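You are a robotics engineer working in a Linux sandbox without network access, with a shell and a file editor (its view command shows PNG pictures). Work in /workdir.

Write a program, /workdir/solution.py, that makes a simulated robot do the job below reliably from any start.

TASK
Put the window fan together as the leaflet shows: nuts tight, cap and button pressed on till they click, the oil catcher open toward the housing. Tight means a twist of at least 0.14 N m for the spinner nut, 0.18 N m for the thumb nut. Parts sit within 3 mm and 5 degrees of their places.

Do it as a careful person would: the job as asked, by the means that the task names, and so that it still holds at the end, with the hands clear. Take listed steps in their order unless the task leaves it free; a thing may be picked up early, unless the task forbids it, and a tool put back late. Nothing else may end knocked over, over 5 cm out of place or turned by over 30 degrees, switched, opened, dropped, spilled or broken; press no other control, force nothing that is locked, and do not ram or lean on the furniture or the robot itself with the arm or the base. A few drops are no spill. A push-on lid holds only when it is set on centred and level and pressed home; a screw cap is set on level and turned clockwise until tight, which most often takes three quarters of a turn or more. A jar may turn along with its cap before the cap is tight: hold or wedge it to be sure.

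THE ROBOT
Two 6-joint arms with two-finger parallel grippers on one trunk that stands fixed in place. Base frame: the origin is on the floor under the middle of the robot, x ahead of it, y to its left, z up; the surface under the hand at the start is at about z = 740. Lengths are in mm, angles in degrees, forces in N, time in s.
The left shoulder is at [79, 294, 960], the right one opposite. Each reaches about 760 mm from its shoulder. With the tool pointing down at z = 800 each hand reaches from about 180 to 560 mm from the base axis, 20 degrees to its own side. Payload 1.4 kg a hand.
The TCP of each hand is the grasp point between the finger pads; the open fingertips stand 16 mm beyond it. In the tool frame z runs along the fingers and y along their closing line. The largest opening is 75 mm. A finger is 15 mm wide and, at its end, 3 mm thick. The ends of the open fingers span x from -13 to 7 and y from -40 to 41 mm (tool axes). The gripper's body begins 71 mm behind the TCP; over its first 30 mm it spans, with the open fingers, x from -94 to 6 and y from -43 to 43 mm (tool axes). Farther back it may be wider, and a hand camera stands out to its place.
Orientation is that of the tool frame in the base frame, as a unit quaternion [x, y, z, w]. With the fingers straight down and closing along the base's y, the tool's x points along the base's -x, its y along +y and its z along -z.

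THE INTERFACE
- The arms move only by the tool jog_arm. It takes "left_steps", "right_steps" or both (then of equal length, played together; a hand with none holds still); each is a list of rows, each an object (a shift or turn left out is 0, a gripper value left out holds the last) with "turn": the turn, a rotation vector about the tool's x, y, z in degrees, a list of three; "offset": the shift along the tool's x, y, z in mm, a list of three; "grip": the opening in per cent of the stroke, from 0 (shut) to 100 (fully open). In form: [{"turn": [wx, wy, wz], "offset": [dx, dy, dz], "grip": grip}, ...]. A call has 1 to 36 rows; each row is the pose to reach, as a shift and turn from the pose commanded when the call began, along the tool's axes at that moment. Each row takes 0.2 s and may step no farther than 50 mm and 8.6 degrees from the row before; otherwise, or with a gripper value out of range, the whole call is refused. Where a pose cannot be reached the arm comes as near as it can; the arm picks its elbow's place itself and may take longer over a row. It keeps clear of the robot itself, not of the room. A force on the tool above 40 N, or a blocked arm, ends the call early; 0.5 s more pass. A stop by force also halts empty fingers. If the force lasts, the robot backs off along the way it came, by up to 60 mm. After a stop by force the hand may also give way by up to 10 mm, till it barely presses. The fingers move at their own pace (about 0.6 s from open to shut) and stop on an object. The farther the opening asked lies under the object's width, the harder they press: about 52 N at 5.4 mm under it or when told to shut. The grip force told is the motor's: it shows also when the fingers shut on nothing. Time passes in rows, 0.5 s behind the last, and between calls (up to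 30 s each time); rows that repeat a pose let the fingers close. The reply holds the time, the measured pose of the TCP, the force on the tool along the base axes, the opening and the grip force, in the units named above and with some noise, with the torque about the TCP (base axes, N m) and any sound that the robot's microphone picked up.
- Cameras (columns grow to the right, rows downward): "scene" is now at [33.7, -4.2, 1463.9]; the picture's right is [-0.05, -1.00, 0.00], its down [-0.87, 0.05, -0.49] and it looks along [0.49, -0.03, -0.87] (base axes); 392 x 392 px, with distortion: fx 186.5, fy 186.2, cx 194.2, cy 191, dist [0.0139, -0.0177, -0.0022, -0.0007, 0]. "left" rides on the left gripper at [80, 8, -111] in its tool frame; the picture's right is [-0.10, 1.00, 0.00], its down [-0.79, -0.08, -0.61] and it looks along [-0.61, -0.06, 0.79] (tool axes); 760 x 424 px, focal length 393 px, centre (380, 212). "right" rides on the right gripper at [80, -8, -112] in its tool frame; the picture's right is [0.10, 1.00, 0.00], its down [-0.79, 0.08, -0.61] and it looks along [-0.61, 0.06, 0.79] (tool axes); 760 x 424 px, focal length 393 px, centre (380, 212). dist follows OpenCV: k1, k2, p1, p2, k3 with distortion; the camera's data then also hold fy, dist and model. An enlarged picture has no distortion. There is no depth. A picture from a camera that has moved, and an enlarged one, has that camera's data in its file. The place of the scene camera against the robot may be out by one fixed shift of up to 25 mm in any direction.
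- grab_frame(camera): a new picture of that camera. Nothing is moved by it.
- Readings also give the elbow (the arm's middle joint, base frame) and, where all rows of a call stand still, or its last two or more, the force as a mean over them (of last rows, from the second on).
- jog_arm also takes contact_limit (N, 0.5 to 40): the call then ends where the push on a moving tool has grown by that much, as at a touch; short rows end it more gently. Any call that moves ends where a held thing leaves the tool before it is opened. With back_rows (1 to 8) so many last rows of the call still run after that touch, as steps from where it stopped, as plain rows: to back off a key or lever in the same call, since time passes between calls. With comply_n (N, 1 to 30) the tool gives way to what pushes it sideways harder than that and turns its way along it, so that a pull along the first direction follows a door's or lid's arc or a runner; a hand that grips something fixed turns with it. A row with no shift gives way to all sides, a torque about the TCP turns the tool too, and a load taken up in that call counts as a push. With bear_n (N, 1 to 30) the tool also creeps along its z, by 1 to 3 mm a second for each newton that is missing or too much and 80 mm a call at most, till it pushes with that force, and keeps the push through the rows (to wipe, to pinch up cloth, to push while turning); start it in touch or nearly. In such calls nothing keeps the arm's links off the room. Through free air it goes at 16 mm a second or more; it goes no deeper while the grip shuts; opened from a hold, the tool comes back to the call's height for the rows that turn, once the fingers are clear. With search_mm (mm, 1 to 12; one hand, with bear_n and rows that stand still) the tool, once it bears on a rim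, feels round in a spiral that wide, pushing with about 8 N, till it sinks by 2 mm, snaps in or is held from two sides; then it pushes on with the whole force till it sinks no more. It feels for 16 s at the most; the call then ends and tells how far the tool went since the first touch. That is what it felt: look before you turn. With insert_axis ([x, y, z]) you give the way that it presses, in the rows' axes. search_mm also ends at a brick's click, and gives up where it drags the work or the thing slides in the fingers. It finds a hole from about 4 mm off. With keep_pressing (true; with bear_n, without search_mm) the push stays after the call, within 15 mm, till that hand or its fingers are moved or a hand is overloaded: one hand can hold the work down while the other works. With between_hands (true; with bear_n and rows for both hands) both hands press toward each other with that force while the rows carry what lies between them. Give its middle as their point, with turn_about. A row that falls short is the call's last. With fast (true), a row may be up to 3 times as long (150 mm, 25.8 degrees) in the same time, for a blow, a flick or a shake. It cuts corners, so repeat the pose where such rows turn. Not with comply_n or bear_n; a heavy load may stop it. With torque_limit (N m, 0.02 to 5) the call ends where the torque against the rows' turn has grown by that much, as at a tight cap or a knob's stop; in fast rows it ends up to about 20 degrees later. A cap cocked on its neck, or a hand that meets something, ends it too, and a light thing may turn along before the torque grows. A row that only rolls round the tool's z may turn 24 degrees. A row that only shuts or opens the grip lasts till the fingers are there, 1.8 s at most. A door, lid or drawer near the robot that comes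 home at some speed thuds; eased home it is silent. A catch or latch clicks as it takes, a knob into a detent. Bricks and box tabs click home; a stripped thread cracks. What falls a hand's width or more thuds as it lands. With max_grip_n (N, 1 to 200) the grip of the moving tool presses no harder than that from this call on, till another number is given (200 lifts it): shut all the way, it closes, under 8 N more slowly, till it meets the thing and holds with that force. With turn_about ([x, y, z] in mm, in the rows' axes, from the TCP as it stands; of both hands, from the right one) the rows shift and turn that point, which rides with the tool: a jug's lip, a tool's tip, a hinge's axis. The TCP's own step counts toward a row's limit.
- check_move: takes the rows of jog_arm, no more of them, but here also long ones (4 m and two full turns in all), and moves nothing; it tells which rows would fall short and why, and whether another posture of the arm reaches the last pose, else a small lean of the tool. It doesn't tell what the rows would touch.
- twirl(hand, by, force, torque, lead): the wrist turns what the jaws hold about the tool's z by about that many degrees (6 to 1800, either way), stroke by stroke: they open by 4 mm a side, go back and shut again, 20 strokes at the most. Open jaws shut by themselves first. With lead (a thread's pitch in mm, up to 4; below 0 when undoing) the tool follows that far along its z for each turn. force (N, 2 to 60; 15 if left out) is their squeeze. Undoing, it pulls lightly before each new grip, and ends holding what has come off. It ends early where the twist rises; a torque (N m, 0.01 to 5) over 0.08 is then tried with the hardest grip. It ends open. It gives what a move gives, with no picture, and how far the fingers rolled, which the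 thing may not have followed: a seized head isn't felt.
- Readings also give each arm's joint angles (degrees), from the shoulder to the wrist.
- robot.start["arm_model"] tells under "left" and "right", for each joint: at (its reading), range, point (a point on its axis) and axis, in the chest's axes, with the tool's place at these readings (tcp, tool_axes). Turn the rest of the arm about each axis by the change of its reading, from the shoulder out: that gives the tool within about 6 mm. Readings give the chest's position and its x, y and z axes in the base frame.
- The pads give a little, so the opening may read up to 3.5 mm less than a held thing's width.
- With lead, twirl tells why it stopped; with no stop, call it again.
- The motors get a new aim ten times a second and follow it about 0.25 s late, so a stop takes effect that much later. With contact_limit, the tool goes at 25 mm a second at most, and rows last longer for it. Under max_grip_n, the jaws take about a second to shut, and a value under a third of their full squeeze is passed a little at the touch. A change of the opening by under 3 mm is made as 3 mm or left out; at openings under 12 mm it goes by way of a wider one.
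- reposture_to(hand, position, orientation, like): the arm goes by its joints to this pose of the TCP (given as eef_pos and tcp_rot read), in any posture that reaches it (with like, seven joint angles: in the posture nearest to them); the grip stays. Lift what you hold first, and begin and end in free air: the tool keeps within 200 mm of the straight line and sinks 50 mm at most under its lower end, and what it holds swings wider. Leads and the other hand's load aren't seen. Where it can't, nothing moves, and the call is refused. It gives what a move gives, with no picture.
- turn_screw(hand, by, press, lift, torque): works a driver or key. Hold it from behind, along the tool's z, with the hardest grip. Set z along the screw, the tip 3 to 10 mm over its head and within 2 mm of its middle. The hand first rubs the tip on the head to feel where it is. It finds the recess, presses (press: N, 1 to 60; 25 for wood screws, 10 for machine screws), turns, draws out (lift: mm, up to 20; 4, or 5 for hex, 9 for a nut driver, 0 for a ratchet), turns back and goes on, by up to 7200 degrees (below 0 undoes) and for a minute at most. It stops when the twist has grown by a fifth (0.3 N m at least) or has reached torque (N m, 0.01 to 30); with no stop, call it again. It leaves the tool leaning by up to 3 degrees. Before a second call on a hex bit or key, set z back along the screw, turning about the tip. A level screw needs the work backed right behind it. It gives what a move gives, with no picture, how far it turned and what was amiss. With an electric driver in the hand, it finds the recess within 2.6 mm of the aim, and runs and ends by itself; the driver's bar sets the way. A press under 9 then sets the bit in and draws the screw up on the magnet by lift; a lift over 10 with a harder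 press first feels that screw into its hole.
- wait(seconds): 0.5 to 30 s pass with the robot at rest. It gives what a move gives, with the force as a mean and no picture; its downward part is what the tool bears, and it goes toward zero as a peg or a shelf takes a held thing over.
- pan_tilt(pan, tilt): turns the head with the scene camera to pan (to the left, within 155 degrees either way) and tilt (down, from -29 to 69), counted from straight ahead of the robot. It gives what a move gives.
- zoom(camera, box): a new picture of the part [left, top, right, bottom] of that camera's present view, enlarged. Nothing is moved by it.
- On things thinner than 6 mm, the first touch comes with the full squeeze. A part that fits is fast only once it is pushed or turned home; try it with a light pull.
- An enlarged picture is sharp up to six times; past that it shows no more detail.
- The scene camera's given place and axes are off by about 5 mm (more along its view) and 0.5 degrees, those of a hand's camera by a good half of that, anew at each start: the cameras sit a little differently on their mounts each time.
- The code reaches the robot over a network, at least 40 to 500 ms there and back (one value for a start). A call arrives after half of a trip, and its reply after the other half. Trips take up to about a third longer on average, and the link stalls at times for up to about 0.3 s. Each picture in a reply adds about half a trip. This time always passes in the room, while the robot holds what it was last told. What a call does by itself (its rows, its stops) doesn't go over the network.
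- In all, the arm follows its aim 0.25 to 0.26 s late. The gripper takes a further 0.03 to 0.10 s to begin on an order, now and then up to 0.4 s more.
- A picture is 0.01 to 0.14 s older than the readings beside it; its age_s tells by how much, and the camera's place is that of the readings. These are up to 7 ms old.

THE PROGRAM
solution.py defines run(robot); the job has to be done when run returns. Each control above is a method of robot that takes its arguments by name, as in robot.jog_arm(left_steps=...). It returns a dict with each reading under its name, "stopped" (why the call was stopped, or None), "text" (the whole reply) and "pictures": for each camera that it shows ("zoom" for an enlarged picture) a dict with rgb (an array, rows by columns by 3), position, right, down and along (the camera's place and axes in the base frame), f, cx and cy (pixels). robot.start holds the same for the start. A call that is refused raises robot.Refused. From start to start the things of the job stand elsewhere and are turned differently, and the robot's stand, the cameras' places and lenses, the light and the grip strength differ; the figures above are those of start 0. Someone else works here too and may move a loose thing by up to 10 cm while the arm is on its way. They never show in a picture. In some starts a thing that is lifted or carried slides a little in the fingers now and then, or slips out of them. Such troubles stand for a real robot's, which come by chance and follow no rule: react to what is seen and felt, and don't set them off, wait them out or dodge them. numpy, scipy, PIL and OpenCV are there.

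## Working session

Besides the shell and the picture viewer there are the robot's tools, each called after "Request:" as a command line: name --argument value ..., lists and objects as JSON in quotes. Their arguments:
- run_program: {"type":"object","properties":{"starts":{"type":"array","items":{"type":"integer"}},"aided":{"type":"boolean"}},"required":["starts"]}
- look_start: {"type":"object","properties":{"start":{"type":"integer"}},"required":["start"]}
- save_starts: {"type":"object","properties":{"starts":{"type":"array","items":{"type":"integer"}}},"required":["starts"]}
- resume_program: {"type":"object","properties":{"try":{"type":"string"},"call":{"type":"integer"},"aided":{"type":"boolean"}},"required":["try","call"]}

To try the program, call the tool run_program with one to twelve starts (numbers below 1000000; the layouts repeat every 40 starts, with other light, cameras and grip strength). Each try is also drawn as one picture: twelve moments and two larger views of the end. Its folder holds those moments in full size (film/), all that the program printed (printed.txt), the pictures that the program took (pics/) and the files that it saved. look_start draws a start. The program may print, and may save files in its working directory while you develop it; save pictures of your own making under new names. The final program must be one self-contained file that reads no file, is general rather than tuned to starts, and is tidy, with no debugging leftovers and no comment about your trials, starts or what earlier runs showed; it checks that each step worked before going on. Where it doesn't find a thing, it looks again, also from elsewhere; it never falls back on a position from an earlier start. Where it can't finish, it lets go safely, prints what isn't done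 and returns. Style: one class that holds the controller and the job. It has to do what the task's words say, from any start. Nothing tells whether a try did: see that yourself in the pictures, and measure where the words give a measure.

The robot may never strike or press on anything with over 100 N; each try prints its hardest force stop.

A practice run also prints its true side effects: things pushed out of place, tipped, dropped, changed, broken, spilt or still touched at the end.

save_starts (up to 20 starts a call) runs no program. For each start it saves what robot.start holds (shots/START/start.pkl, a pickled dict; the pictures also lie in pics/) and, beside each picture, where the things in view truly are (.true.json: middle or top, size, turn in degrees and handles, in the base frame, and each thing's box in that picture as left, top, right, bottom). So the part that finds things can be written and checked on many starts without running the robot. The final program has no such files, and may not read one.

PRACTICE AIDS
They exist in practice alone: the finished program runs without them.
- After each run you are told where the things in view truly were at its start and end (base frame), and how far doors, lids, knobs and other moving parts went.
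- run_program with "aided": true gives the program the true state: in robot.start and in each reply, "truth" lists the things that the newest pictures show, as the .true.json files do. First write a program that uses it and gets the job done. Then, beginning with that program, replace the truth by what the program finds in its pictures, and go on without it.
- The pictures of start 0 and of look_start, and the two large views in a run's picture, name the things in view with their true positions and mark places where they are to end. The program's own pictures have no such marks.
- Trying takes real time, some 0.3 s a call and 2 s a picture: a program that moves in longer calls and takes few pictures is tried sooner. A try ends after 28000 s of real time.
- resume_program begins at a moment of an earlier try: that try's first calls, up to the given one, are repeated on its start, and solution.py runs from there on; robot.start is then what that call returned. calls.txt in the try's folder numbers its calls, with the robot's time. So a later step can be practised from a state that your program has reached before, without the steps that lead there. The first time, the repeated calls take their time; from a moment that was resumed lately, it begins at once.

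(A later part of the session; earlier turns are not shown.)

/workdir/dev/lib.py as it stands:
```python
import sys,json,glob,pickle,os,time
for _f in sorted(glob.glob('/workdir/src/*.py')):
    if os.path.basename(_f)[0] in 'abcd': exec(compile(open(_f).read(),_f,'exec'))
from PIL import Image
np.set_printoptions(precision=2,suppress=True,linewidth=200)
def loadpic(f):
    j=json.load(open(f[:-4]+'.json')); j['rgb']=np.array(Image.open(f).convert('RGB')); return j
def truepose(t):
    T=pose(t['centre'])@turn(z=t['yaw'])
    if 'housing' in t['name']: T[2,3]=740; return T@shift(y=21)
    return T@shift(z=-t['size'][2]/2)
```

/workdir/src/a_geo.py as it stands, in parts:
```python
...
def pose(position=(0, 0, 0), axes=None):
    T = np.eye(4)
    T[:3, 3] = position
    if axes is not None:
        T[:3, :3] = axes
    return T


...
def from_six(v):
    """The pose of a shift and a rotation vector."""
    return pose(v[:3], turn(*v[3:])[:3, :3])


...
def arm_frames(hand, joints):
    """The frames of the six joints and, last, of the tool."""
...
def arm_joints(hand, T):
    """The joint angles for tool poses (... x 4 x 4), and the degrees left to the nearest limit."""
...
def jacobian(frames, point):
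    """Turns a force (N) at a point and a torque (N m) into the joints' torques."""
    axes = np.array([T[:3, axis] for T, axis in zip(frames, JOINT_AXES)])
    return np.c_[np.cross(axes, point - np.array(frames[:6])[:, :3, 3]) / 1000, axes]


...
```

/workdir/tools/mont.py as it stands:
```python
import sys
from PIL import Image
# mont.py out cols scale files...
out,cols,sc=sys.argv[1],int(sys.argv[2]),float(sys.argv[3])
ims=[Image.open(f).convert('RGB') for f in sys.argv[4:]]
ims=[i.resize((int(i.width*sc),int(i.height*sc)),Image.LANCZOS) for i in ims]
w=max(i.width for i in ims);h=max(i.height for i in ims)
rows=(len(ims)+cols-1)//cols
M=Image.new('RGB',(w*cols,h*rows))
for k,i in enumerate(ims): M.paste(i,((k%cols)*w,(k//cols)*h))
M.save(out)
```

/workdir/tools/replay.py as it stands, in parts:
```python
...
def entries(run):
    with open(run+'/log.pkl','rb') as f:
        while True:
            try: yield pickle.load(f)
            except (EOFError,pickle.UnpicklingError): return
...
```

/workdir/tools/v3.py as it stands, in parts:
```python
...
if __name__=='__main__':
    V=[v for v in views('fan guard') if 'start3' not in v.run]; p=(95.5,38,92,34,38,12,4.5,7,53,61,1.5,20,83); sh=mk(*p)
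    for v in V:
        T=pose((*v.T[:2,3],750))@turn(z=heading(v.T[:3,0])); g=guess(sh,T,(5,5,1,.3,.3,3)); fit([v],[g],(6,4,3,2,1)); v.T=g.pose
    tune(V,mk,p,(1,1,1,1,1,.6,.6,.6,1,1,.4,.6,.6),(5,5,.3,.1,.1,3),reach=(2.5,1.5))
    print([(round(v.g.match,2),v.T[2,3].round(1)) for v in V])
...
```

View /workdir/tmp/m.png

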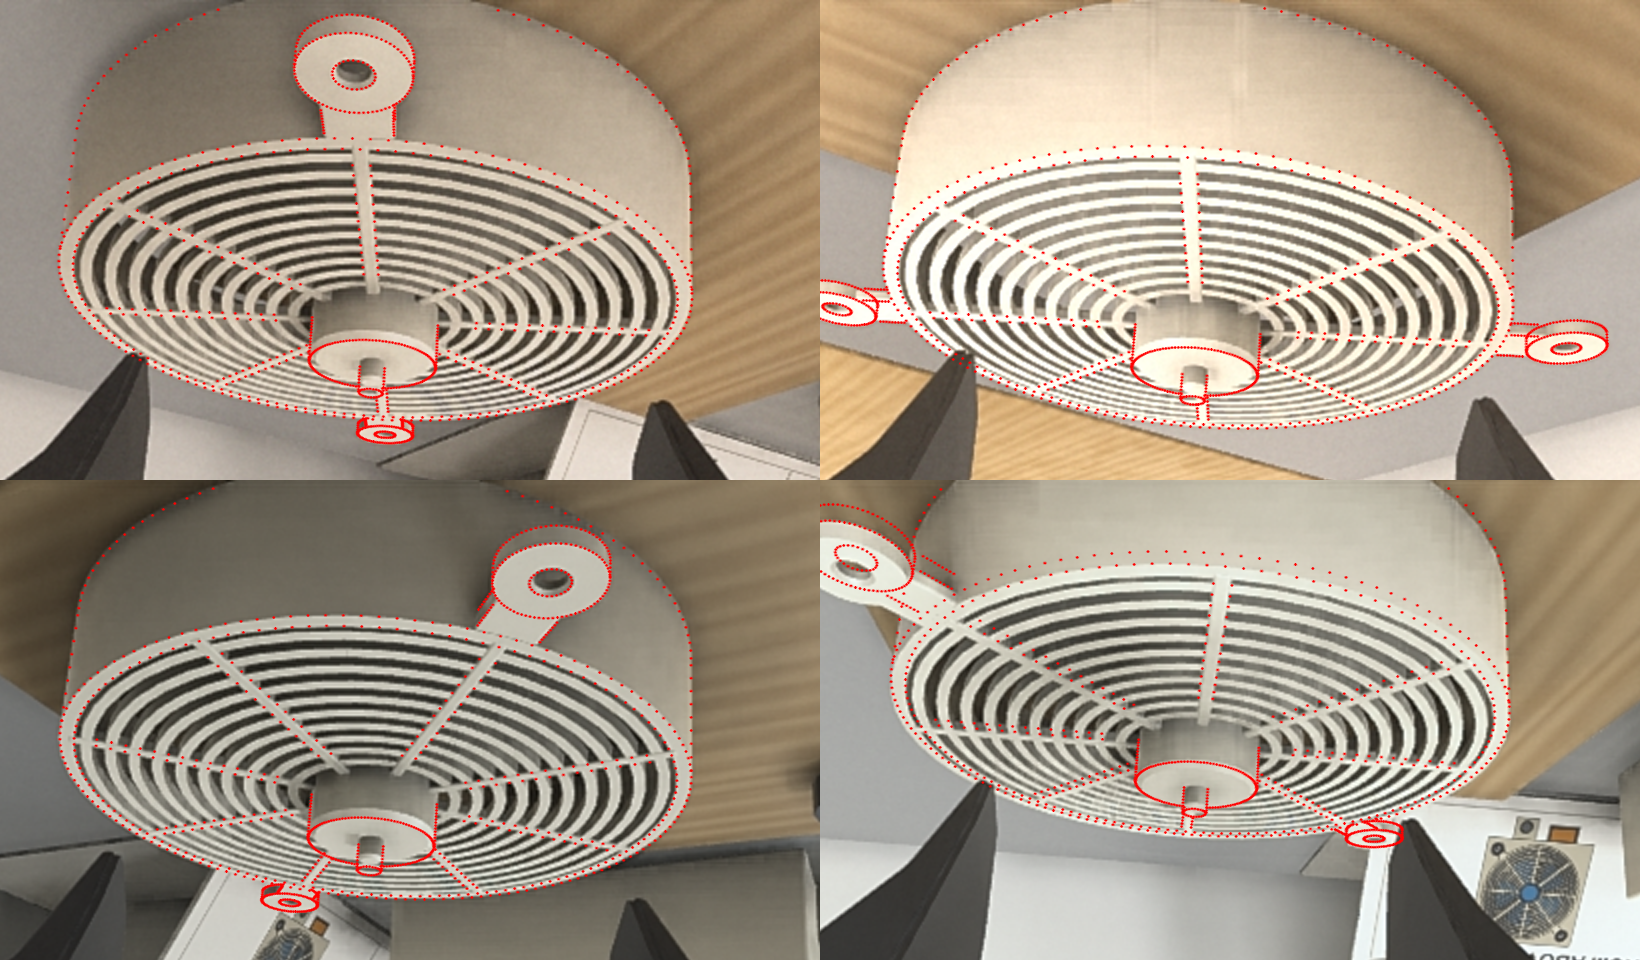

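```bash
cd /workdir && export OMP_NUM_THREADS=1 && sed -i 's/p=(95.5,38,92,34,38,12,4.5,7,53,61,1.5,20,83)/p=(96.2,40,92.2,36,40,12,4.4,7.7,52,60,2,20,82.7)/; s/(5,5,1,.3,.3,3)/(5,5,3,.5,.5,3)/; s/(5,5,.3,.1,.1,3)/(5,5,1,.3,.3,3)/' tools/v3.py && python tools/v3.py; cp tmp/m.png tmp/m2.png; python - <<'E'
import sys; sys.path.insert(0,'tools')
from replay import entries
last={}
for n,(name,kw,r) in enumerate(entries('runs/010_start5')):
    for t in r.get('truth') or ():
        if t['centre'][2]>783:
            k=(t['name'],tuple(t['foot_top_z']))
            if k not in last: last[k]=1; print(n,t)
E
cd runs/010_start5; python ../../tools/mont.py ../../tmp/m.png 2 1 o0467_done.jpg o0502_seat1.jpg o0544_seat0.jpg o0681_done.jpg
```

```text
0 0.317 [96.2 40.  92.2 36.  40.  12.   4.4  7.1 52.  60.   2.  20.  82.7]
1 0.318 [96.2 40.  92.2 36.  40.  12.   4.4  7.4 52.  60.   2.  20.  82.7]
2 0.323 [96.2  40.25 92.2  36.   40.   12.    4.25  7.7  52.25 60.25  2.2  20.15 82.7 ]
[(np.float64(0.8), np.float64(749.6)), (np.float64(0.81), np.float64(749.0)), (np.float64(0.82), np.float64(749.3)), (np.float64(0.84), np.float64(748.7)), (np.float64(0.83), np.float64(750.3)), (np.float64(0.83), np.float64(750.3)), (np.float64(0.69), np.float64(752.9)), (np.float64(0.68), np.float64(750.6)), (np.float64(0.46), np.float64(749.4))]
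0 {'name': 'window fan housing', 'centre': [568.0, -130.0, 799.0], 'size': [210.0, 252.0, 119.0], 'yaw': -91.0, 'tilt': 0, 'foot_top_z': [740.0, 859.0]}
21 {'name': 'leaflet', 'centre': [825.0, -145.0, 873.0], 'size': [420.0, 193.0, 265.0], 'yaw': -90.0, 'tilt': 0, 'foot_top_z': [740.0, 1005.0]}
155 {'name': 'grease ring', 'centre': [687.0, 210.0, 790.0], 'size': [178.0, 178.0, 52.0], 'yaw': 166.0, 'tilt': 2, 'foot_top_z': [761.0, 820.0]}
157 {'name': 'grease ring', 'centre': [522.0, -39.0, 894.0], 'size': [178.0, 178.0, 52.0], 'yaw': 156.0, 'tilt': 5, 'foot_top_z': [859.0, 929.0]}
158 {'name': 'grease ring', 'centre': [403.0, -133.0, 845.0], 'size': [178.0, 178.0, 52.0], 'yaw': 152.0, 'tilt': 1, 'foot_top_z': [817.0, 873.0]}
159 {'name': 'grease ring', 'centre': [403.0, -132.0, 841.0], 'size': [178.0, 178.0, 52.0], 'yaw': 152.0, 'tilt': 1, 'foot_top_z': [813.0, 870.0]}
161 {'name': 'grease ring', 'centre': [408.0, -136.0, 831.0], 'size': [178.0, 178.0, 52.0], 'yaw': 152.0, 'tilt': 1, 'foot_top_z': [803.0, 859.0]}
163 {'name': 'grease ring', 'centre': [408.0, -136.0, 829.0], 'size': [178.0, 178.0, 52.0], 'yaw': 152.0, 'tilt': 1, 'foot_top_z': [801.0, 857.0]}
164 {'name': 'grease ring', 'centre': [409.0, -134.0, 826.0], 'size': [178.0, 178.0, 52.0], 'yaw': 152.0, 'tilt': 1, 'foot_top_z': [798.0, 854.0]}
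165 {'name': 'grease ring', 'centre': [409.0, -134.0, 808.0], 'size': [178.0, 178.0, 52.0], 'yaw': 152.0, 'tilt': 1, 'foot_top_z': [780.0, 837.0]}
166 {'name': 'grease ring', 'centre': [410.0, -134.0, 798.0], 'size': [178.0, 178.0, 52.0], 'yaw': 152.0, 'tilt': 1, 'foot_top_z': [769.0, 827.0]}
167 {'name': 'grease ring', 'centre': [411.0, -136.0, 797.0], 'size': [178.0, 178.0, 52.0], 'yaw': 152.0, 'tilt': 0, 'foot_top_z': [770.0, 824.0]}
168 {'name': 'grease ring', 'centre': [411.0, -136.0, 797.0], 'size': [178.0, 178.0, 52.0], 'yaw': 152.0, 'tilt': 0, 'foot_top_z': [770.0, 823.0]}
169 {'name': 'grease ring', 'centre': [411.0, -136.0, 796.0], 'size': [178.0, 178.0, 52.0], 'yaw': 152.0, 'tilt': 0, 'foot_top_z': [770.0, 822.0]}
223 {'name': 'red washer', 'centre': [411.0, -137.0, 854.0], 'size': [26.0, 26.0, 5.0], 'yaw': -124.0, 'tilt': 1, 'foot_top_z': [851.0, 857.0]}
224 {'name': 'red washer', 'centre': [410.0, -136.0, 850.0], 'size': [26.0, 26.0, 5.0], 'yaw': -124.0, 'tilt': 1, 'foot_top_z': [847.0, 852.0]}
227 {'name': 'red washer', 'centre': [409.0, -135.0, 835.0], 'size': [26.0, 26.0, 5.0], 'yaw': -124.0, 'tilt': 0, 'foot_top_z': [832.0, 837.0]}
230 {'name': 'red washer', 'centre': [408.0, -135.0, 832.0], 'size': [26.0, 26.0, 5.0], 'yaw': -124.0, 'tilt': 0, 'foot_top_z': [830.0, 835.0]}
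232 {'name': 'red washer', 'centre': [408.0, -135.0, 831.0], 'size': [26.0, 26.0, 5.0], 'yaw': -125.0, 'tilt': 0, 'foot_top_z': [828.0, 833.0]}
234 {'name': 'red washer', 'centre': [408.0, -135.0, 830.0], 'size': [26.0, 26.0, 5.0], 'yaw': -125.0, 'tilt': 0, 'foot_top_z': [827.0, 832.0]}
235 {'name': 'red washer', 'centre': [409.0, -136.0, 824.0], 'size': [26.0, 26.0, 5.0], 'yaw': -125.0, 'tilt': 0, 'foot_top_z': [822.0, 827.0]}
236 {'name': 'red washer', 'centre': [409.0, -136.0, 821.0], 'size': [26.0, 26.0, 5.0], 'yaw': -124.0, 'tilt': 0, 'foot_top_z': [818.0, 823.0]}
237 {'name': 'red washer', 'centre': [410.0, -136.0, 815.0], 'size': [26.0, 26.0, 5.0], 'yaw': -124.0, 'tilt': 0, 'foot_top_z': [813.0, 818.0]}
243 {'name': 'red washer', 'centre': [410.0, -135.0, 801.0], 'size': [26.0, 26.0, 5.0], 'yaw': -124.0, 'tilt': 1, 'foot_top_z': [798.0, 804.0]}
272 {'name': 'fan guard', 'centre': [701.0, -399.0, 802.0], 'size': [193.0, 193.0, 60.0], 'yaw': -104.0, 'tilt': 14, 'foot_top_z': [743.0, 861.0]}
273 {'name': 'fan guard', 'centre': [707.0, -401.0, 806.0], 'size': [193.0, 193.0, 60.0], 'yaw': -106.0, 'tilt': 17, 'foot_top_z': [741.0, 872.0]}
274 {'name': 'fan guard', 'centre': [709.0, -403.0, 810.0], 'size': [193.0, 193.0, 60.0], 'yaw': -108.0, 'tilt': 19, 'foot_top_z': [746.0, 874.0]}
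276 {'name': 'fan guard', 'centre': [711.0, -406.0, 811.0], 'size': [193.0, 193.0, 60.0], 'yaw': -107.0, 'tilt': 20, 'foot_top_z': [746.0, 875.0]}
277 {'name': 'fan guard', 'centre': [714.0, -410.0, 810.0], 'size': [193.0, 193.0, 60.0], 'yaw': -104.0, 'tilt': 19, 'foot_top_z': [745.0, 875.0]}
279 {'name': 'fan guard', 'centre': [716.0, -419.0, 806.0], 'size': [193.0, 193.0, 60.0], 'yaw': -98.0, 'tilt': 16, 'foot_top_z': [741.0, 870.0]}
281 {'name': 'fan guard', 'centre': [718.0, -421.0, 807.0], 'size': [193.0, 193.0, 60.0], 'yaw': -97.0, 'tilt': 17, 'foot_top_z': [745.0, 870.0]}
282 {'name': 'fan guard', 'centre': [719.0, -420.0, 809.0], 'size': [193.0, 193.0, 60.0], 'yaw': -97.0, 'tilt': 18, 'foot_top_z': [745.0, 872.0]}
283 {'name': 'fan guard', 'centre': [717.0, -423.0, 803.0], 'size': [193.0, 193.0, 60.0], 'yaw': -93.0, 'tilt': 14, 'foot_top_z': [740.0, 865.0]}
307 {'name': 'fan guard', 'centre': [682.0, -430.0, 785.0], 'size': [193.0, 193.0, 60.0], 'yaw': -85.0, 'tilt': 3, 'foot_top_z': [749.0, 822.0]}
309 {'name': 'fan guard', 'centre': [616.0, -263.0, 838.0], 'size': [193.0, 193.0, 60.0], 'yaw': -87.0, 'tilt': 12, 'foot_top_z': [785.0, 891.0]}
310 {'name': 'fan guard', 'centre': [424.0, -142.0, 853.0], 'size': [193.0, 193.0, 60.0], 'yaw': -92.0, 'tilt': 3, 'foot_top_z': [816.0, 889.0]}
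311 {'name': 'fan guard', 'centre': [402.0, -134.0, 856.0], 'size': [193.0, 193.0, 60.0], 'yaw': -91.0, 'tilt': 2, 'foot_top_z': [822.0, 889.0]}
312 {'name': 'fan guard', 'centre': [401.0, -134.0, 856.0], 'size': [193.0, 193.0, 60.0], 'yaw': -91.0, 'tilt': 2, 'foot_top_z': [823.0, 889.0]}
314 {'name': 'fan guard', 'centre': [407.0, -132.0, 851.0], 'size': [193.0, 193.0, 60.0], 'yaw': -90.0, 'tilt': 3, 'foot_top_z': [816.0, 887.0]}
315 {'name': 'fan guard', 'centre': [407.0, -132.0, 851.0], 'size': [193.0, 193.0, 60.0], 'yaw': -90.0, 'tilt': 3, 'foot_top_z': [815.0, 887.0]}
316 {'name': 'fan guard', 'centre': [408.0, -133.0, 850.0], 'size': [193.0, 193.0, 60.0], 'yaw': -90.0, 'tilt': 3, 'foot_top_z': [814.0, 886.0]}
317 {'name': 'fan guard', 'centre': [409.0, -134.0, 849.0], 'size': [193.0, 193.0, 60.0], 'yaw': -91.0, 'tilt': 3, 'foot_top_z': [814.0, 885.0]}
321 {'name': 'fan guard', 'centre': [411.0, -137.0, 837.0], 'size': [193.0, 193.0, 60.0], 'yaw': -92.0, 'tilt': 0, 'foot_top_z': [807.0, 867.0]}
323 {'name': 'fan guard', 'centre': [411.0, -137.0, 837.0], 'size': [193.0, 193.0, 60.0], 'yaw': -92.0, 'tilt': 1, 'foot_top_z': [806.0, 869.0]}
355 {'name': 'thumb nut', 'centre': [546.0, -125.0, 850.0], 'size': [27.0, 27.0, 16.0], 'yaw': 2.0, 'tilt': 1, 'foot_top_z': [842.0, 859.0]}
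356 {'name': 'thumb nut', 'centre': [510.0, -69.0, 861.0], 'size': [27.0, 27.0, 16.0], 'yaw': 16.0, 'tilt': 1, 'foot_top_z': [852.0, 869.0]}
357 {'name': 'thumb nut', 'centre': [510.0, -68.0, 861.0], 'size': [27.0, 27.0, 16.0], 'yaw': 17.0, 'tilt': 2, 'foot_top_z': [853.0, 870.0]}
360 {'name': 'thumb nut', 'centre': [508.0, -65.0, 863.0], 'size': [27.0, 27.0, 16.0], 'yaw': 17.0, 'tilt': 3, 'foot_top_z': [854.0, 872.0]}
365 {'name': 'thumb nut', 'centre': [508.0, -65.0, 863.0], 'size': [27.0, 27.0, 16.0], 'yaw': 17.0, 'tilt': 3, 'foot_top_z': [854.0, 873.0]}
372 {'name': 'thumb nut', 'centre': [489.0, -71.0, 863.0], 'size': [27.0, 27.0, 16.0], 'yaw': -59.0, 'tilt': 4, 'foot_top_z': [853.0, 872.0]}
373 {'name': 'thumb nut', 'centre': [478.0, -66.0, 858.0], 'size': [27.0, 27.0, 16.0], 'yaw': -73.0, 'tilt': 5, 'foot_top_z': [848.0, 867.0]}
374 {'name': 'thumb nut', 'centre': [473.0, -61.0, 854.0], 'size': [27.0, 27.0, 16.0], 'yaw': -87.0, 'tilt': 5, 'foot_top_z': [845.0, 864.0]}
375 {'name': 'thumb nut', 'centre': [461.0, -48.0, 854.0], 'size': [27.0, 27.0, 16.0], 'yaw': -88.0, 'tilt': 5, 'foot_top_z': [844.0, 863.0]}
376 {'name': 'thumb nut', 'centre': [455.0, -44.0, 851.0], 'size': [27.0, 27.0, 16.0], 'yaw': -94.0, 'tilt': 36, 'foot_top_z': [835.0, 868.0]}
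406 {'name': 'thumb nut', 'centre': [346.0, -257.0, 867.0], 'size': [27.0, 27.0, 16.0], 'yaw': 50.0, 'tilt': 1, 'foot_top_z': [859.0, 876.0]}
407 {'name': 'thumb nut', 'centre': [325.0, -213.0, 880.0], 'size': [27.0, 27.0, 16.0], 'yaw': 44.0, 'tilt': 1, 'foot_top_z': [871.0, 888.0]}
408 {'name': 'thumb nut', 'centre': [324.0, -213.0, 882.0], 'size': [27.0, 27.0, 16.0], 'yaw': 44.0, 'tilt': 1, 'foot_top_z': [874.0, 891.0]}
411 {'name': 'thumb nut', 'centre': [325.0, -218.0, 868.0], 'size': [27.0, 27.0, 16.0], 'yaw': 44.0, 'tilt': 0, 'foot_top_z': [860.0, 876.0]}
414 {'name': 'thumb nut', 'centre': [324.0, -216.0, 866.0], 'size': [27.0, 27.0, 16.0], 'yaw': 45.0, 'tilt': 0, 'foot_top_z': [857.0, 874.0]}
415 {'name': 'thumb nut', 'centre': [325.0, -216.0, 865.0], 'size': [27.0, 27.0, 16.0], 'yaw': 45.0, 'tilt': 0, 'foot_top_z': [857.0, 873.0]}
416 {'name': 'thumb nut', 'centre': [325.0, -216.0, 860.0], 'size': [27.0, 27.0, 16.0], 'yaw': 45.0, 'tilt': 0, 'foot_top_z': [852.0, 868.0]}
433 {'name': 'thumb nut', 'centre': [325.0, -216.0, 860.0], 'size': [27.0, 27.0, 16.0], 'yaw': -108.0, 'tilt': 0, 'foot_top_z': [851.0, 868.0]}
434 {'name': 'thumb nut', 'centre': [325.0, -216.0, 859.0], 'size': [27.0, 27.0, 16.0], 'yaw': -123.0, 'tilt': 0, 'foot_top_z': [851.0, 867.0]}
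496 {'name': 'guard cap', 'centre': [407.0, -133.0, 887.0], 'size': [34.0, 34.0, 13.0], 'yaw': 81.0, 'tilt': 1, 'foot_top_z': [880.0, 894.0]}
497 {'name': 'guard cap', 'centre': [407.0, -133.0, 886.0], 'size': [34.0, 34.0, 13.0], 'yaw': 81.0, 'tilt': 1, 'foot_top_z': [879.0, 893.0]}
500 {'name': 'guard cap', 'centre': [410.0, -138.0, 874.0], 'size': [34.0, 34.0, 13.0], 'yaw': 81.0, 'tilt': 2, 'foot_top_z': [867.0, 881.0]}
503 {'name': 'guard cap', 'centre': [410.0, -138.0, 872.0], 'size': [34.0, 34.0, 13.0], 'yaw': 80.0, 'tilt': 2, 'foot_top_z': [865.0, 879.0]}
507 {'name': 'guard cap', 'centre': [410.0, -137.0, 867.0], 'size': [34.0, 34.0, 13.0], 'yaw': 80.0, 'tilt': 2, 'foot_top_z': [860.0, 874.0]}
510 {'name': 'fan guard', 'centre': [410.0, -138.0, 837.0], 'size': [193.0, 193.0, 60.0], 'yaw': -94.0, 'tilt': 1, 'foot_top_z': [806.0, 868.0]}
510 {'name': 'guard cap', 'centre': [410.0, -137.0, 867.0], 'size': [34.0, 34.0, 13.0], 'yaw': 80.0, 'tilt': 1, 'foot_top_z': [860.0, 873.0]}
535 {'name': 'oil catcher', 'centre': [413.0, 264.0, 798.0], 'size': [50.0, 26.0, 50.0], 'yaw': 45.0, 'tilt': 1, 'foot_top_z': [772.0, 823.0]}
537 {'name': 'oil catcher', 'centre': [359.0, -14.0, 853.0], 'size': [50.0, 26.0, 50.0], 'yaw': -63.0, 'tilt': 7, 'foot_top_z': [827.0, 880.0]}
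538 {'name': 'oil catcher', 'centre': [293.0, -89.0, 811.0], 'size': [50.0, 26.0, 50.0], 'yaw': -93.0, 'tilt': 3, 'foot_top_z': [786.0, 837.0]}
542 {'name': 'oil catcher', 'centre': [293.0, -90.0, 801.0], 'size': [50.0, 26.0, 50.0], 'yaw': -93.0, 'tilt': 0, 'foot_top_z': [775.0, 826.0]}
546 {'name': 'oil catcher', 'centre': [293.0, -91.0, 795.0], 'size': [50.0, 26.0, 50.0], 'yaw': -94.0, 'tilt': 2, 'foot_top_z': [769.0, 821.0]}
558 {'name': 'oil catcher', 'centre': [291.0, -89.0, 819.0], 'size': [50.0, 26.0, 50.0], 'yaw': -95.0, 'tilt': 1, 'foot_top_z': [794.0, 845.0]}
561 {'name': 'oil catcher', 'centre': [291.0, -89.0, 801.0], 'size': [50.0, 26.0, 50.0], 'yaw': -94.0, 'tilt': 4, 'foot_top_z': [774.0, 828.0]}
564 {'name': 'oil catcher', 'centre': [292.0, -86.0, 801.0], 'size': [50.0, 26.0, 50.0], 'yaw': -94.0, 'tilt': 5, 'foot_top_z': [775.0, 828.0]}
566 {'name': 'oil catcher', 'centre': [292.0, -85.0, 801.0], 'size': [50.0, 26.0, 50.0], 'yaw': -94.0, 'tilt': 4, 'foot_top_z': [775.0, 827.0]}
569 {'name': 'oil catcher', 'centre': [292.0, -86.0, 808.0], 'size': [50.0, 26.0, 50.0], 'yaw': -94.0, 'tilt': 5, 'foot_top_z': [782.0, 835.0]}
570 {'name': 'oil catcher', 'centre': [293.0, -85.0, 813.0], 'size': [50.0, 26.0, 50.0], 'yaw': -93.0, 'tilt': 4, 'foot_top_z': [787.0, 840.0]}
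571 {'name': 'oil catcher', 'centre': [293.0, -85.0, 810.0], 'size': [50.0, 26.0, 50.0], 'yaw': -93.0, 'tilt': 4, 'foot_top_z': [784.0, 837.0]}
572 {'name': 'oil catcher', 'centre': [293.0, -85.0, 807.0], 'size': [50.0, 26.0, 50.0], 'yaw': -94.0, 'tilt': 4, 'foot_top_z': [781.0, 834.0]}
573 {'name': 'oil catcher', 'centre': [293.0, -84.0, 803.0], 'size': [50.0, 26.0, 50.0], 'yaw': -94.0, 'tilt': 4, 'foot_top_z': [777.0, 830.0]}
574 {'name': 'oil catcher', 'centre': [293.0, -85.0, 799.0], 'size': [50.0, 26.0, 50.0], 'yaw': -94.0, 'tilt': 4, 'foot_top_z': [773.0, 826.0]}
575 {'name': 'oil catcher', 'centre': [293.0, -85.0, 799.0], 'size': [50.0, 26.0, 50.0], 'yaw': -94.0, 'tilt': 5, 'foot_top_z': [772.0, 825.0]}
581 {'name': 'oil catcher', 'centre': [293.0, -81.0, 803.0], 'size': [50.0, 26.0, 50.0], 'yaw': -94.0, 'tilt': 4, 'foot_top_z': [777.0, 829.0]}
583 {'name': 'oil catcher', 'centre': [292.0, -83.0, 808.0], 'size': [50.0, 26.0, 50.0], 'yaw': -94.0, 'tilt': 3, 'foot_top_z': [782.0, 834.0]}
585 {'name': 'oil catcher', 'centre': [291.0, -83.0, 802.0], 'size': [50.0, 26.0, 50.0], 'yaw': -94.0, 'tilt': 4, 'foot_top_z': [776.0, 829.0]}
589 {'name': 'oil catcher', 'centre': [291.0, -83.0, 815.0], 'size': [50.0, 26.0, 50.0], 'yaw': -94.0, 'tilt': 4, 'foot_top_z': [789.0, 841.0]}
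592 {'name': 'oil catcher', 'centre': [293.0, -83.0, 819.0], 'size': [50.0, 26.0, 50.0], 'yaw': -94.0, 'tilt': 4, 'foot_top_z': [793.0, 845.0]}
595 {'name': 'oil catcher', 'centre': [293.0, -82.0, 817.0], 'size': [50.0, 26.0, 50.0], 'yaw': -93.0, 'tilt': 4, 'foot_top_z': [791.0, 843.0]}
600 {'name': 'oil catcher', 'centre': [291.0, -81.0, 825.0], 'size': [50.0, 26.0, 50.0], 'yaw': -93.0, 'tilt': 4, 'foot_top_z': [799.0, 851.0]}
601 {'name': 'oil catcher', 'centre': [292.0, -85.0, 835.0], 'size': [50.0, 26.0, 50.0], 'yaw': -94.0, 'tilt': 4, 'foot_top_z': [809.0, 861.0]}
602 {'name': 'oil catcher', 'centre': [292.0, -84.0, 833.0], 'size': [50.0, 26.0, 50.0], 'yaw': -94.0, 'tilt': 4, 'foot_top_z': [807.0, 859.0]}
603 {'name': 'oil catcher', 'centre': [291.0, -85.0, 829.0], 'size': [50.0, 26.0, 50.0], 'yaw': -94.0, 'tilt': 4, 'foot_top_z': [803.0, 855.0]}
604 {'name': 'oil catcher', 'centre': [291.0, -84.0, 824.0], 'size': [50.0, 26.0, 50.0], 'yaw': -94.0, 'tilt': 4, 'foot_top_z': [798.0, 850.0]}
605 {'name': 'oil catcher', 'centre': [291.0, -83.0, 820.0], 'size': [50.0, 26.0, 50.0], 'yaw': -94.0, 'tilt': 4, 'foot_top_z': [794.0, 846.0]}
606 {'name': 'oil catcher', 'centre': [291.0, -84.0, 816.0], 'size': [50.0, 26.0, 50.0], 'yaw': -94.0, 'tilt': 4, 'foot_top_z': [791.0, 842.0]}
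607 {'name': 'oil catcher', 'centre': [291.0, -84.0, 813.0], 'size': [50.0, 26.0, 50.0], 'yaw': -94.0, 'tilt': 4, 'foot_top_z': [787.0, 839.0]}
608 {'name': 'oil catcher', 'centre': [291.0, -84.0, 809.0], 'size': [50.0, 26.0, 50.0], 'yaw': -94.0, 'tilt': 4, 'foot_top_z': [783.0, 835.0]}
609 {'name': 'oil catcher', 'centre': [291.0, -84.0, 804.0], 'size': [50.0, 26.0, 50.0], 'yaw': -94.0, 'tilt': 4, 'foot_top_z': [778.0, 830.0]}
610 {'name': 'oil catcher', 'centre': [291.0, -83.0, 800.0], 'size': [50.0, 26.0, 50.0], 'yaw': -94.0, 'tilt': 4, 'foot_top_z': [774.0, 826.0]}
611 {'name': 'oil catcher', 'centre': [291.0, -84.0, 798.0], 'size': [50.0, 26.0, 50.0], 'yaw': -94.0, 'tilt': 4, 'foot_top_z': [772.0, 824.0]}
614 {'name': 'oil catcher', 'centre': [293.0, -81.0, 802.0], 'size': [50.0, 26.0, 50.0], 'yaw': -93.0, 'tilt': 3, 'foot_top_z': [777.0, 828.0]}
616 {'name': 'oil catcher', 'centre': [292.0, -85.0, 810.0], 'size': [50.0, 26.0, 50.0], 'yaw': -93.0, 'tilt': 3, 'foot_top_z': [785.0, 836.0]}
617 {'name': 'oil catcher', 'centre': [292.0, -84.0, 821.0], 'size': [50.0, 26.0, 50.0], 'yaw': -93.0, 'tilt': 3, 'foot_top_z': [795.0, 847.0]}
618 {'name': 'oil catcher', 'centre': [292.0, -84.0, 819.0], 'size': [50.0, 26.0, 50.0], 'yaw': -94.0, 'tilt': 3, 'foot_top_z': [793.0, 844.0]}
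621 {'name': 'oil catcher', 'centre': [292.0, -87.0, 808.0], 'size': [50.0, 26.0, 50.0], 'yaw': -94.0, 'tilt': 3, 'foot_top_z': [782.0, 833.0]}
622 {'name': 'oil catcher', 'centre': [290.0, -80.0, 821.0], 'size': [50.0, 26.0, 50.0], 'yaw': -94.0, 'tilt': 3, 'foot_top_z': [796.0, 847.0]}
654 {'name': 'speed button', 'centre': [328.0, -266.0, 858.0], 'size': [25.0, 25.0, 20.0], 'yaw': -68.0, 'tilt': 0, 'foot_top_z': [847.0, 868.0]}
655 {'name': 'speed button', 'centre': [294.0, -182.0, 910.0], 'size': [25.0, 25.0, 20.0], 'yaw': 3.0, 'tilt': 1, 'foot_top_z': [900.0, 920.0]}
656 {'name': 'speed button', 'centre': [274.0, -159.0, 804.0], 'size': [25.0, 25.0, 20.0], 'yaw': 25.0, 'tilt': 2, 'foot_top_z': [794.0, 815.0]}
657 {'name': 'speed button', 'centre': [274.0, -159.0, 804.0], 'size': [25.0, 25.0, 20.0], 'yaw': 25.0, 'tilt': 2, 'foot_top_z': [793.0, 814.0]}
660 {'name': 'speed button', 'centre': [278.0, -162.0, 797.0], 'size': [25.0, 25.0, 20.0], 'yaw': 25.0, 'tilt': 1, 'foot_top_z': [787.0, 807.0]}
670 {'name': 'speed button', 'centre': [279.0, -165.0, 786.0], 'size': [25.0, 25.0, 20.0], 'yaw': 24.0, 'tilt': 0, 'foot_top_z': [776.0, 796.0]}
```

View /workdir/tmp/m.png

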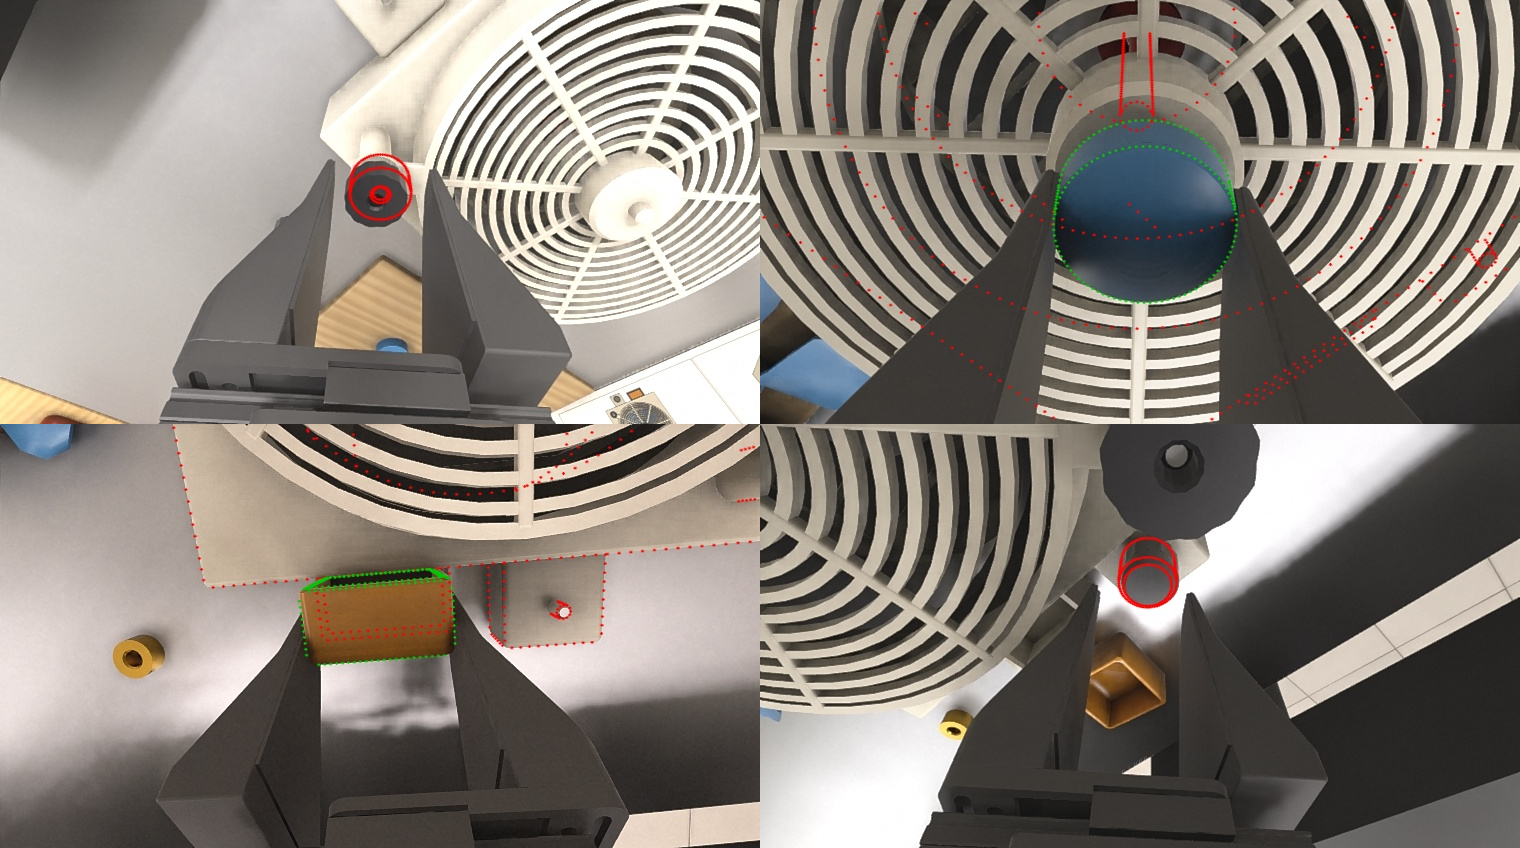

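```bash
cd /workdir && export OMP_NUM_THREADS=1
cat > tools/k7.py <<'E'
import sys; sys.path.insert(0,'tools'); sys.path.insert(0,'dev')
from lib import *
from replay import entries
X=[];Y=[]
for n,(name,kw,r) in enumerate(entries('runs/010_start5')):
    if 'right_eef_pos' not in r: continue
    T=pose(r['right_eef_pos'],Rotation.from_quat(r['right_tcp_rot']).as_matrix())
    if n==0: aim=T
    if 'right_steps' in kw:
        s=kw['right_steps'][-1]; aim=aim@from_six(np.r_[s['offset'],s['turn']])
        if r['stopped']: aim=T; continue
        if 56<n<72 or 420<n<464 or 506<n<513 or 668<n<675:
            q=arm_joints('right',T)[0]; lag=arm_joints('right',aim)[0]-q; tq=-jacobian(arm_frames('right',q),T[:3,3])@np.r_[r['right_contact_force'],r['right_wrist_torque']]
            X.append(lag);Y.append(tq)
            if n in(60,65,71,463,507,509,510,512,671,673,674): print(n,lag,tq,r['right_contact_force'])
X,Y=np.array(X),np.array(Y)
for j in range(6):
    k=np.polyfit(np.radians(X[:,j]),Y[:,j],1); print(j,k,(np.polyval(k,np.radians(X[:,j]))-Y[:,j]).std().round(2))
E
python tools/k7.py; cd runs/010_start5; python ../../tools/mont.py ../../tmp/m.png 2 1 o0226_seat1.jpg o0659_seat1.jpg
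```

```text
60 [ 1.36  1.69  3.6  13.63 -2.59  0.08] [ 1.97  3.49  4.76  2.83 -0.47 -0.1 ] [12.4, 0.3, 3.6]
65 [ 1.89  3.32  5.25 17.86 -3.97  0.54] [ 2.36  5.46  6.79  3.11 -0.78 -0.02] [14.1, -0.2, 9.2]
71 [ 2.34  4.78  7.21 22.94 -6.87  0.  ] [ 2.91  7.33  9.87  4.06 -1.11 -0.08] [18.7, 0.3, 16.0]
463 [-2.   -0.85  0.51 -1.93  1.83  5.64] [-1.47  0.5   0.87  0.03  0.77  0.73] [1.5, 2.9, 2.7]
507 [-0.14  1.35  1.15 -0.59 -2.89 -0.54] [ 1.27  3.43  1.81 -0.16 -0.6  -0.09] [-0.2, -3.8, 9.0]
509 [-0.14  5.06  3.58 -1.52 -6.27 -0.8 ] [ 0.22  8.75  4.92 -0.69 -0.92 -0.19] [-2.8, -1.9, 24.7]
510 [-0.24  6.03  3.99 -1.46 -7.8  -0.81] [ 0.07  9.75  5.84 -0.47 -1.01 -0.2 ] [-1.9, -0.9, 27.4]
512 [ -0.25   8.48   5.94  -3.06 -10.08  -0.92] [-0.1  13.43  8.12 -0.72 -1.39 -0.2 ] [-2.2, -0.6, 38.2]
671 [-0.71  1.11  1.82 -1.3  -1.84 -0.75] [-0.65  4.24  2.65 -0.37 -0.22  0.01] [-2.6, 1.0, 18.8]
673 [-0.69  2.7   2.93 -2.04 -4.72 -0.88] [-0.55  6.26  3.99 -0.59 -0.64 -0.08] [-2.4, 1.0, 28.3]
674 [-0.64  4.05  3.71 -3.42 -5.89 -0.8 ] [-0.66  7.57  4.38 -1.04 -0.66 -0.16] [-4.1, 0.4, 35.2]
0 [52.06  0.63] 0.33
1 [71.72  1.74] 0.82
2 [72.69  0.46] 0.35
3 [10.98 -0.11] 0.37
4 [10.93  0.28] 0.2
5 [ 5.05 -0.02] 0.08
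```

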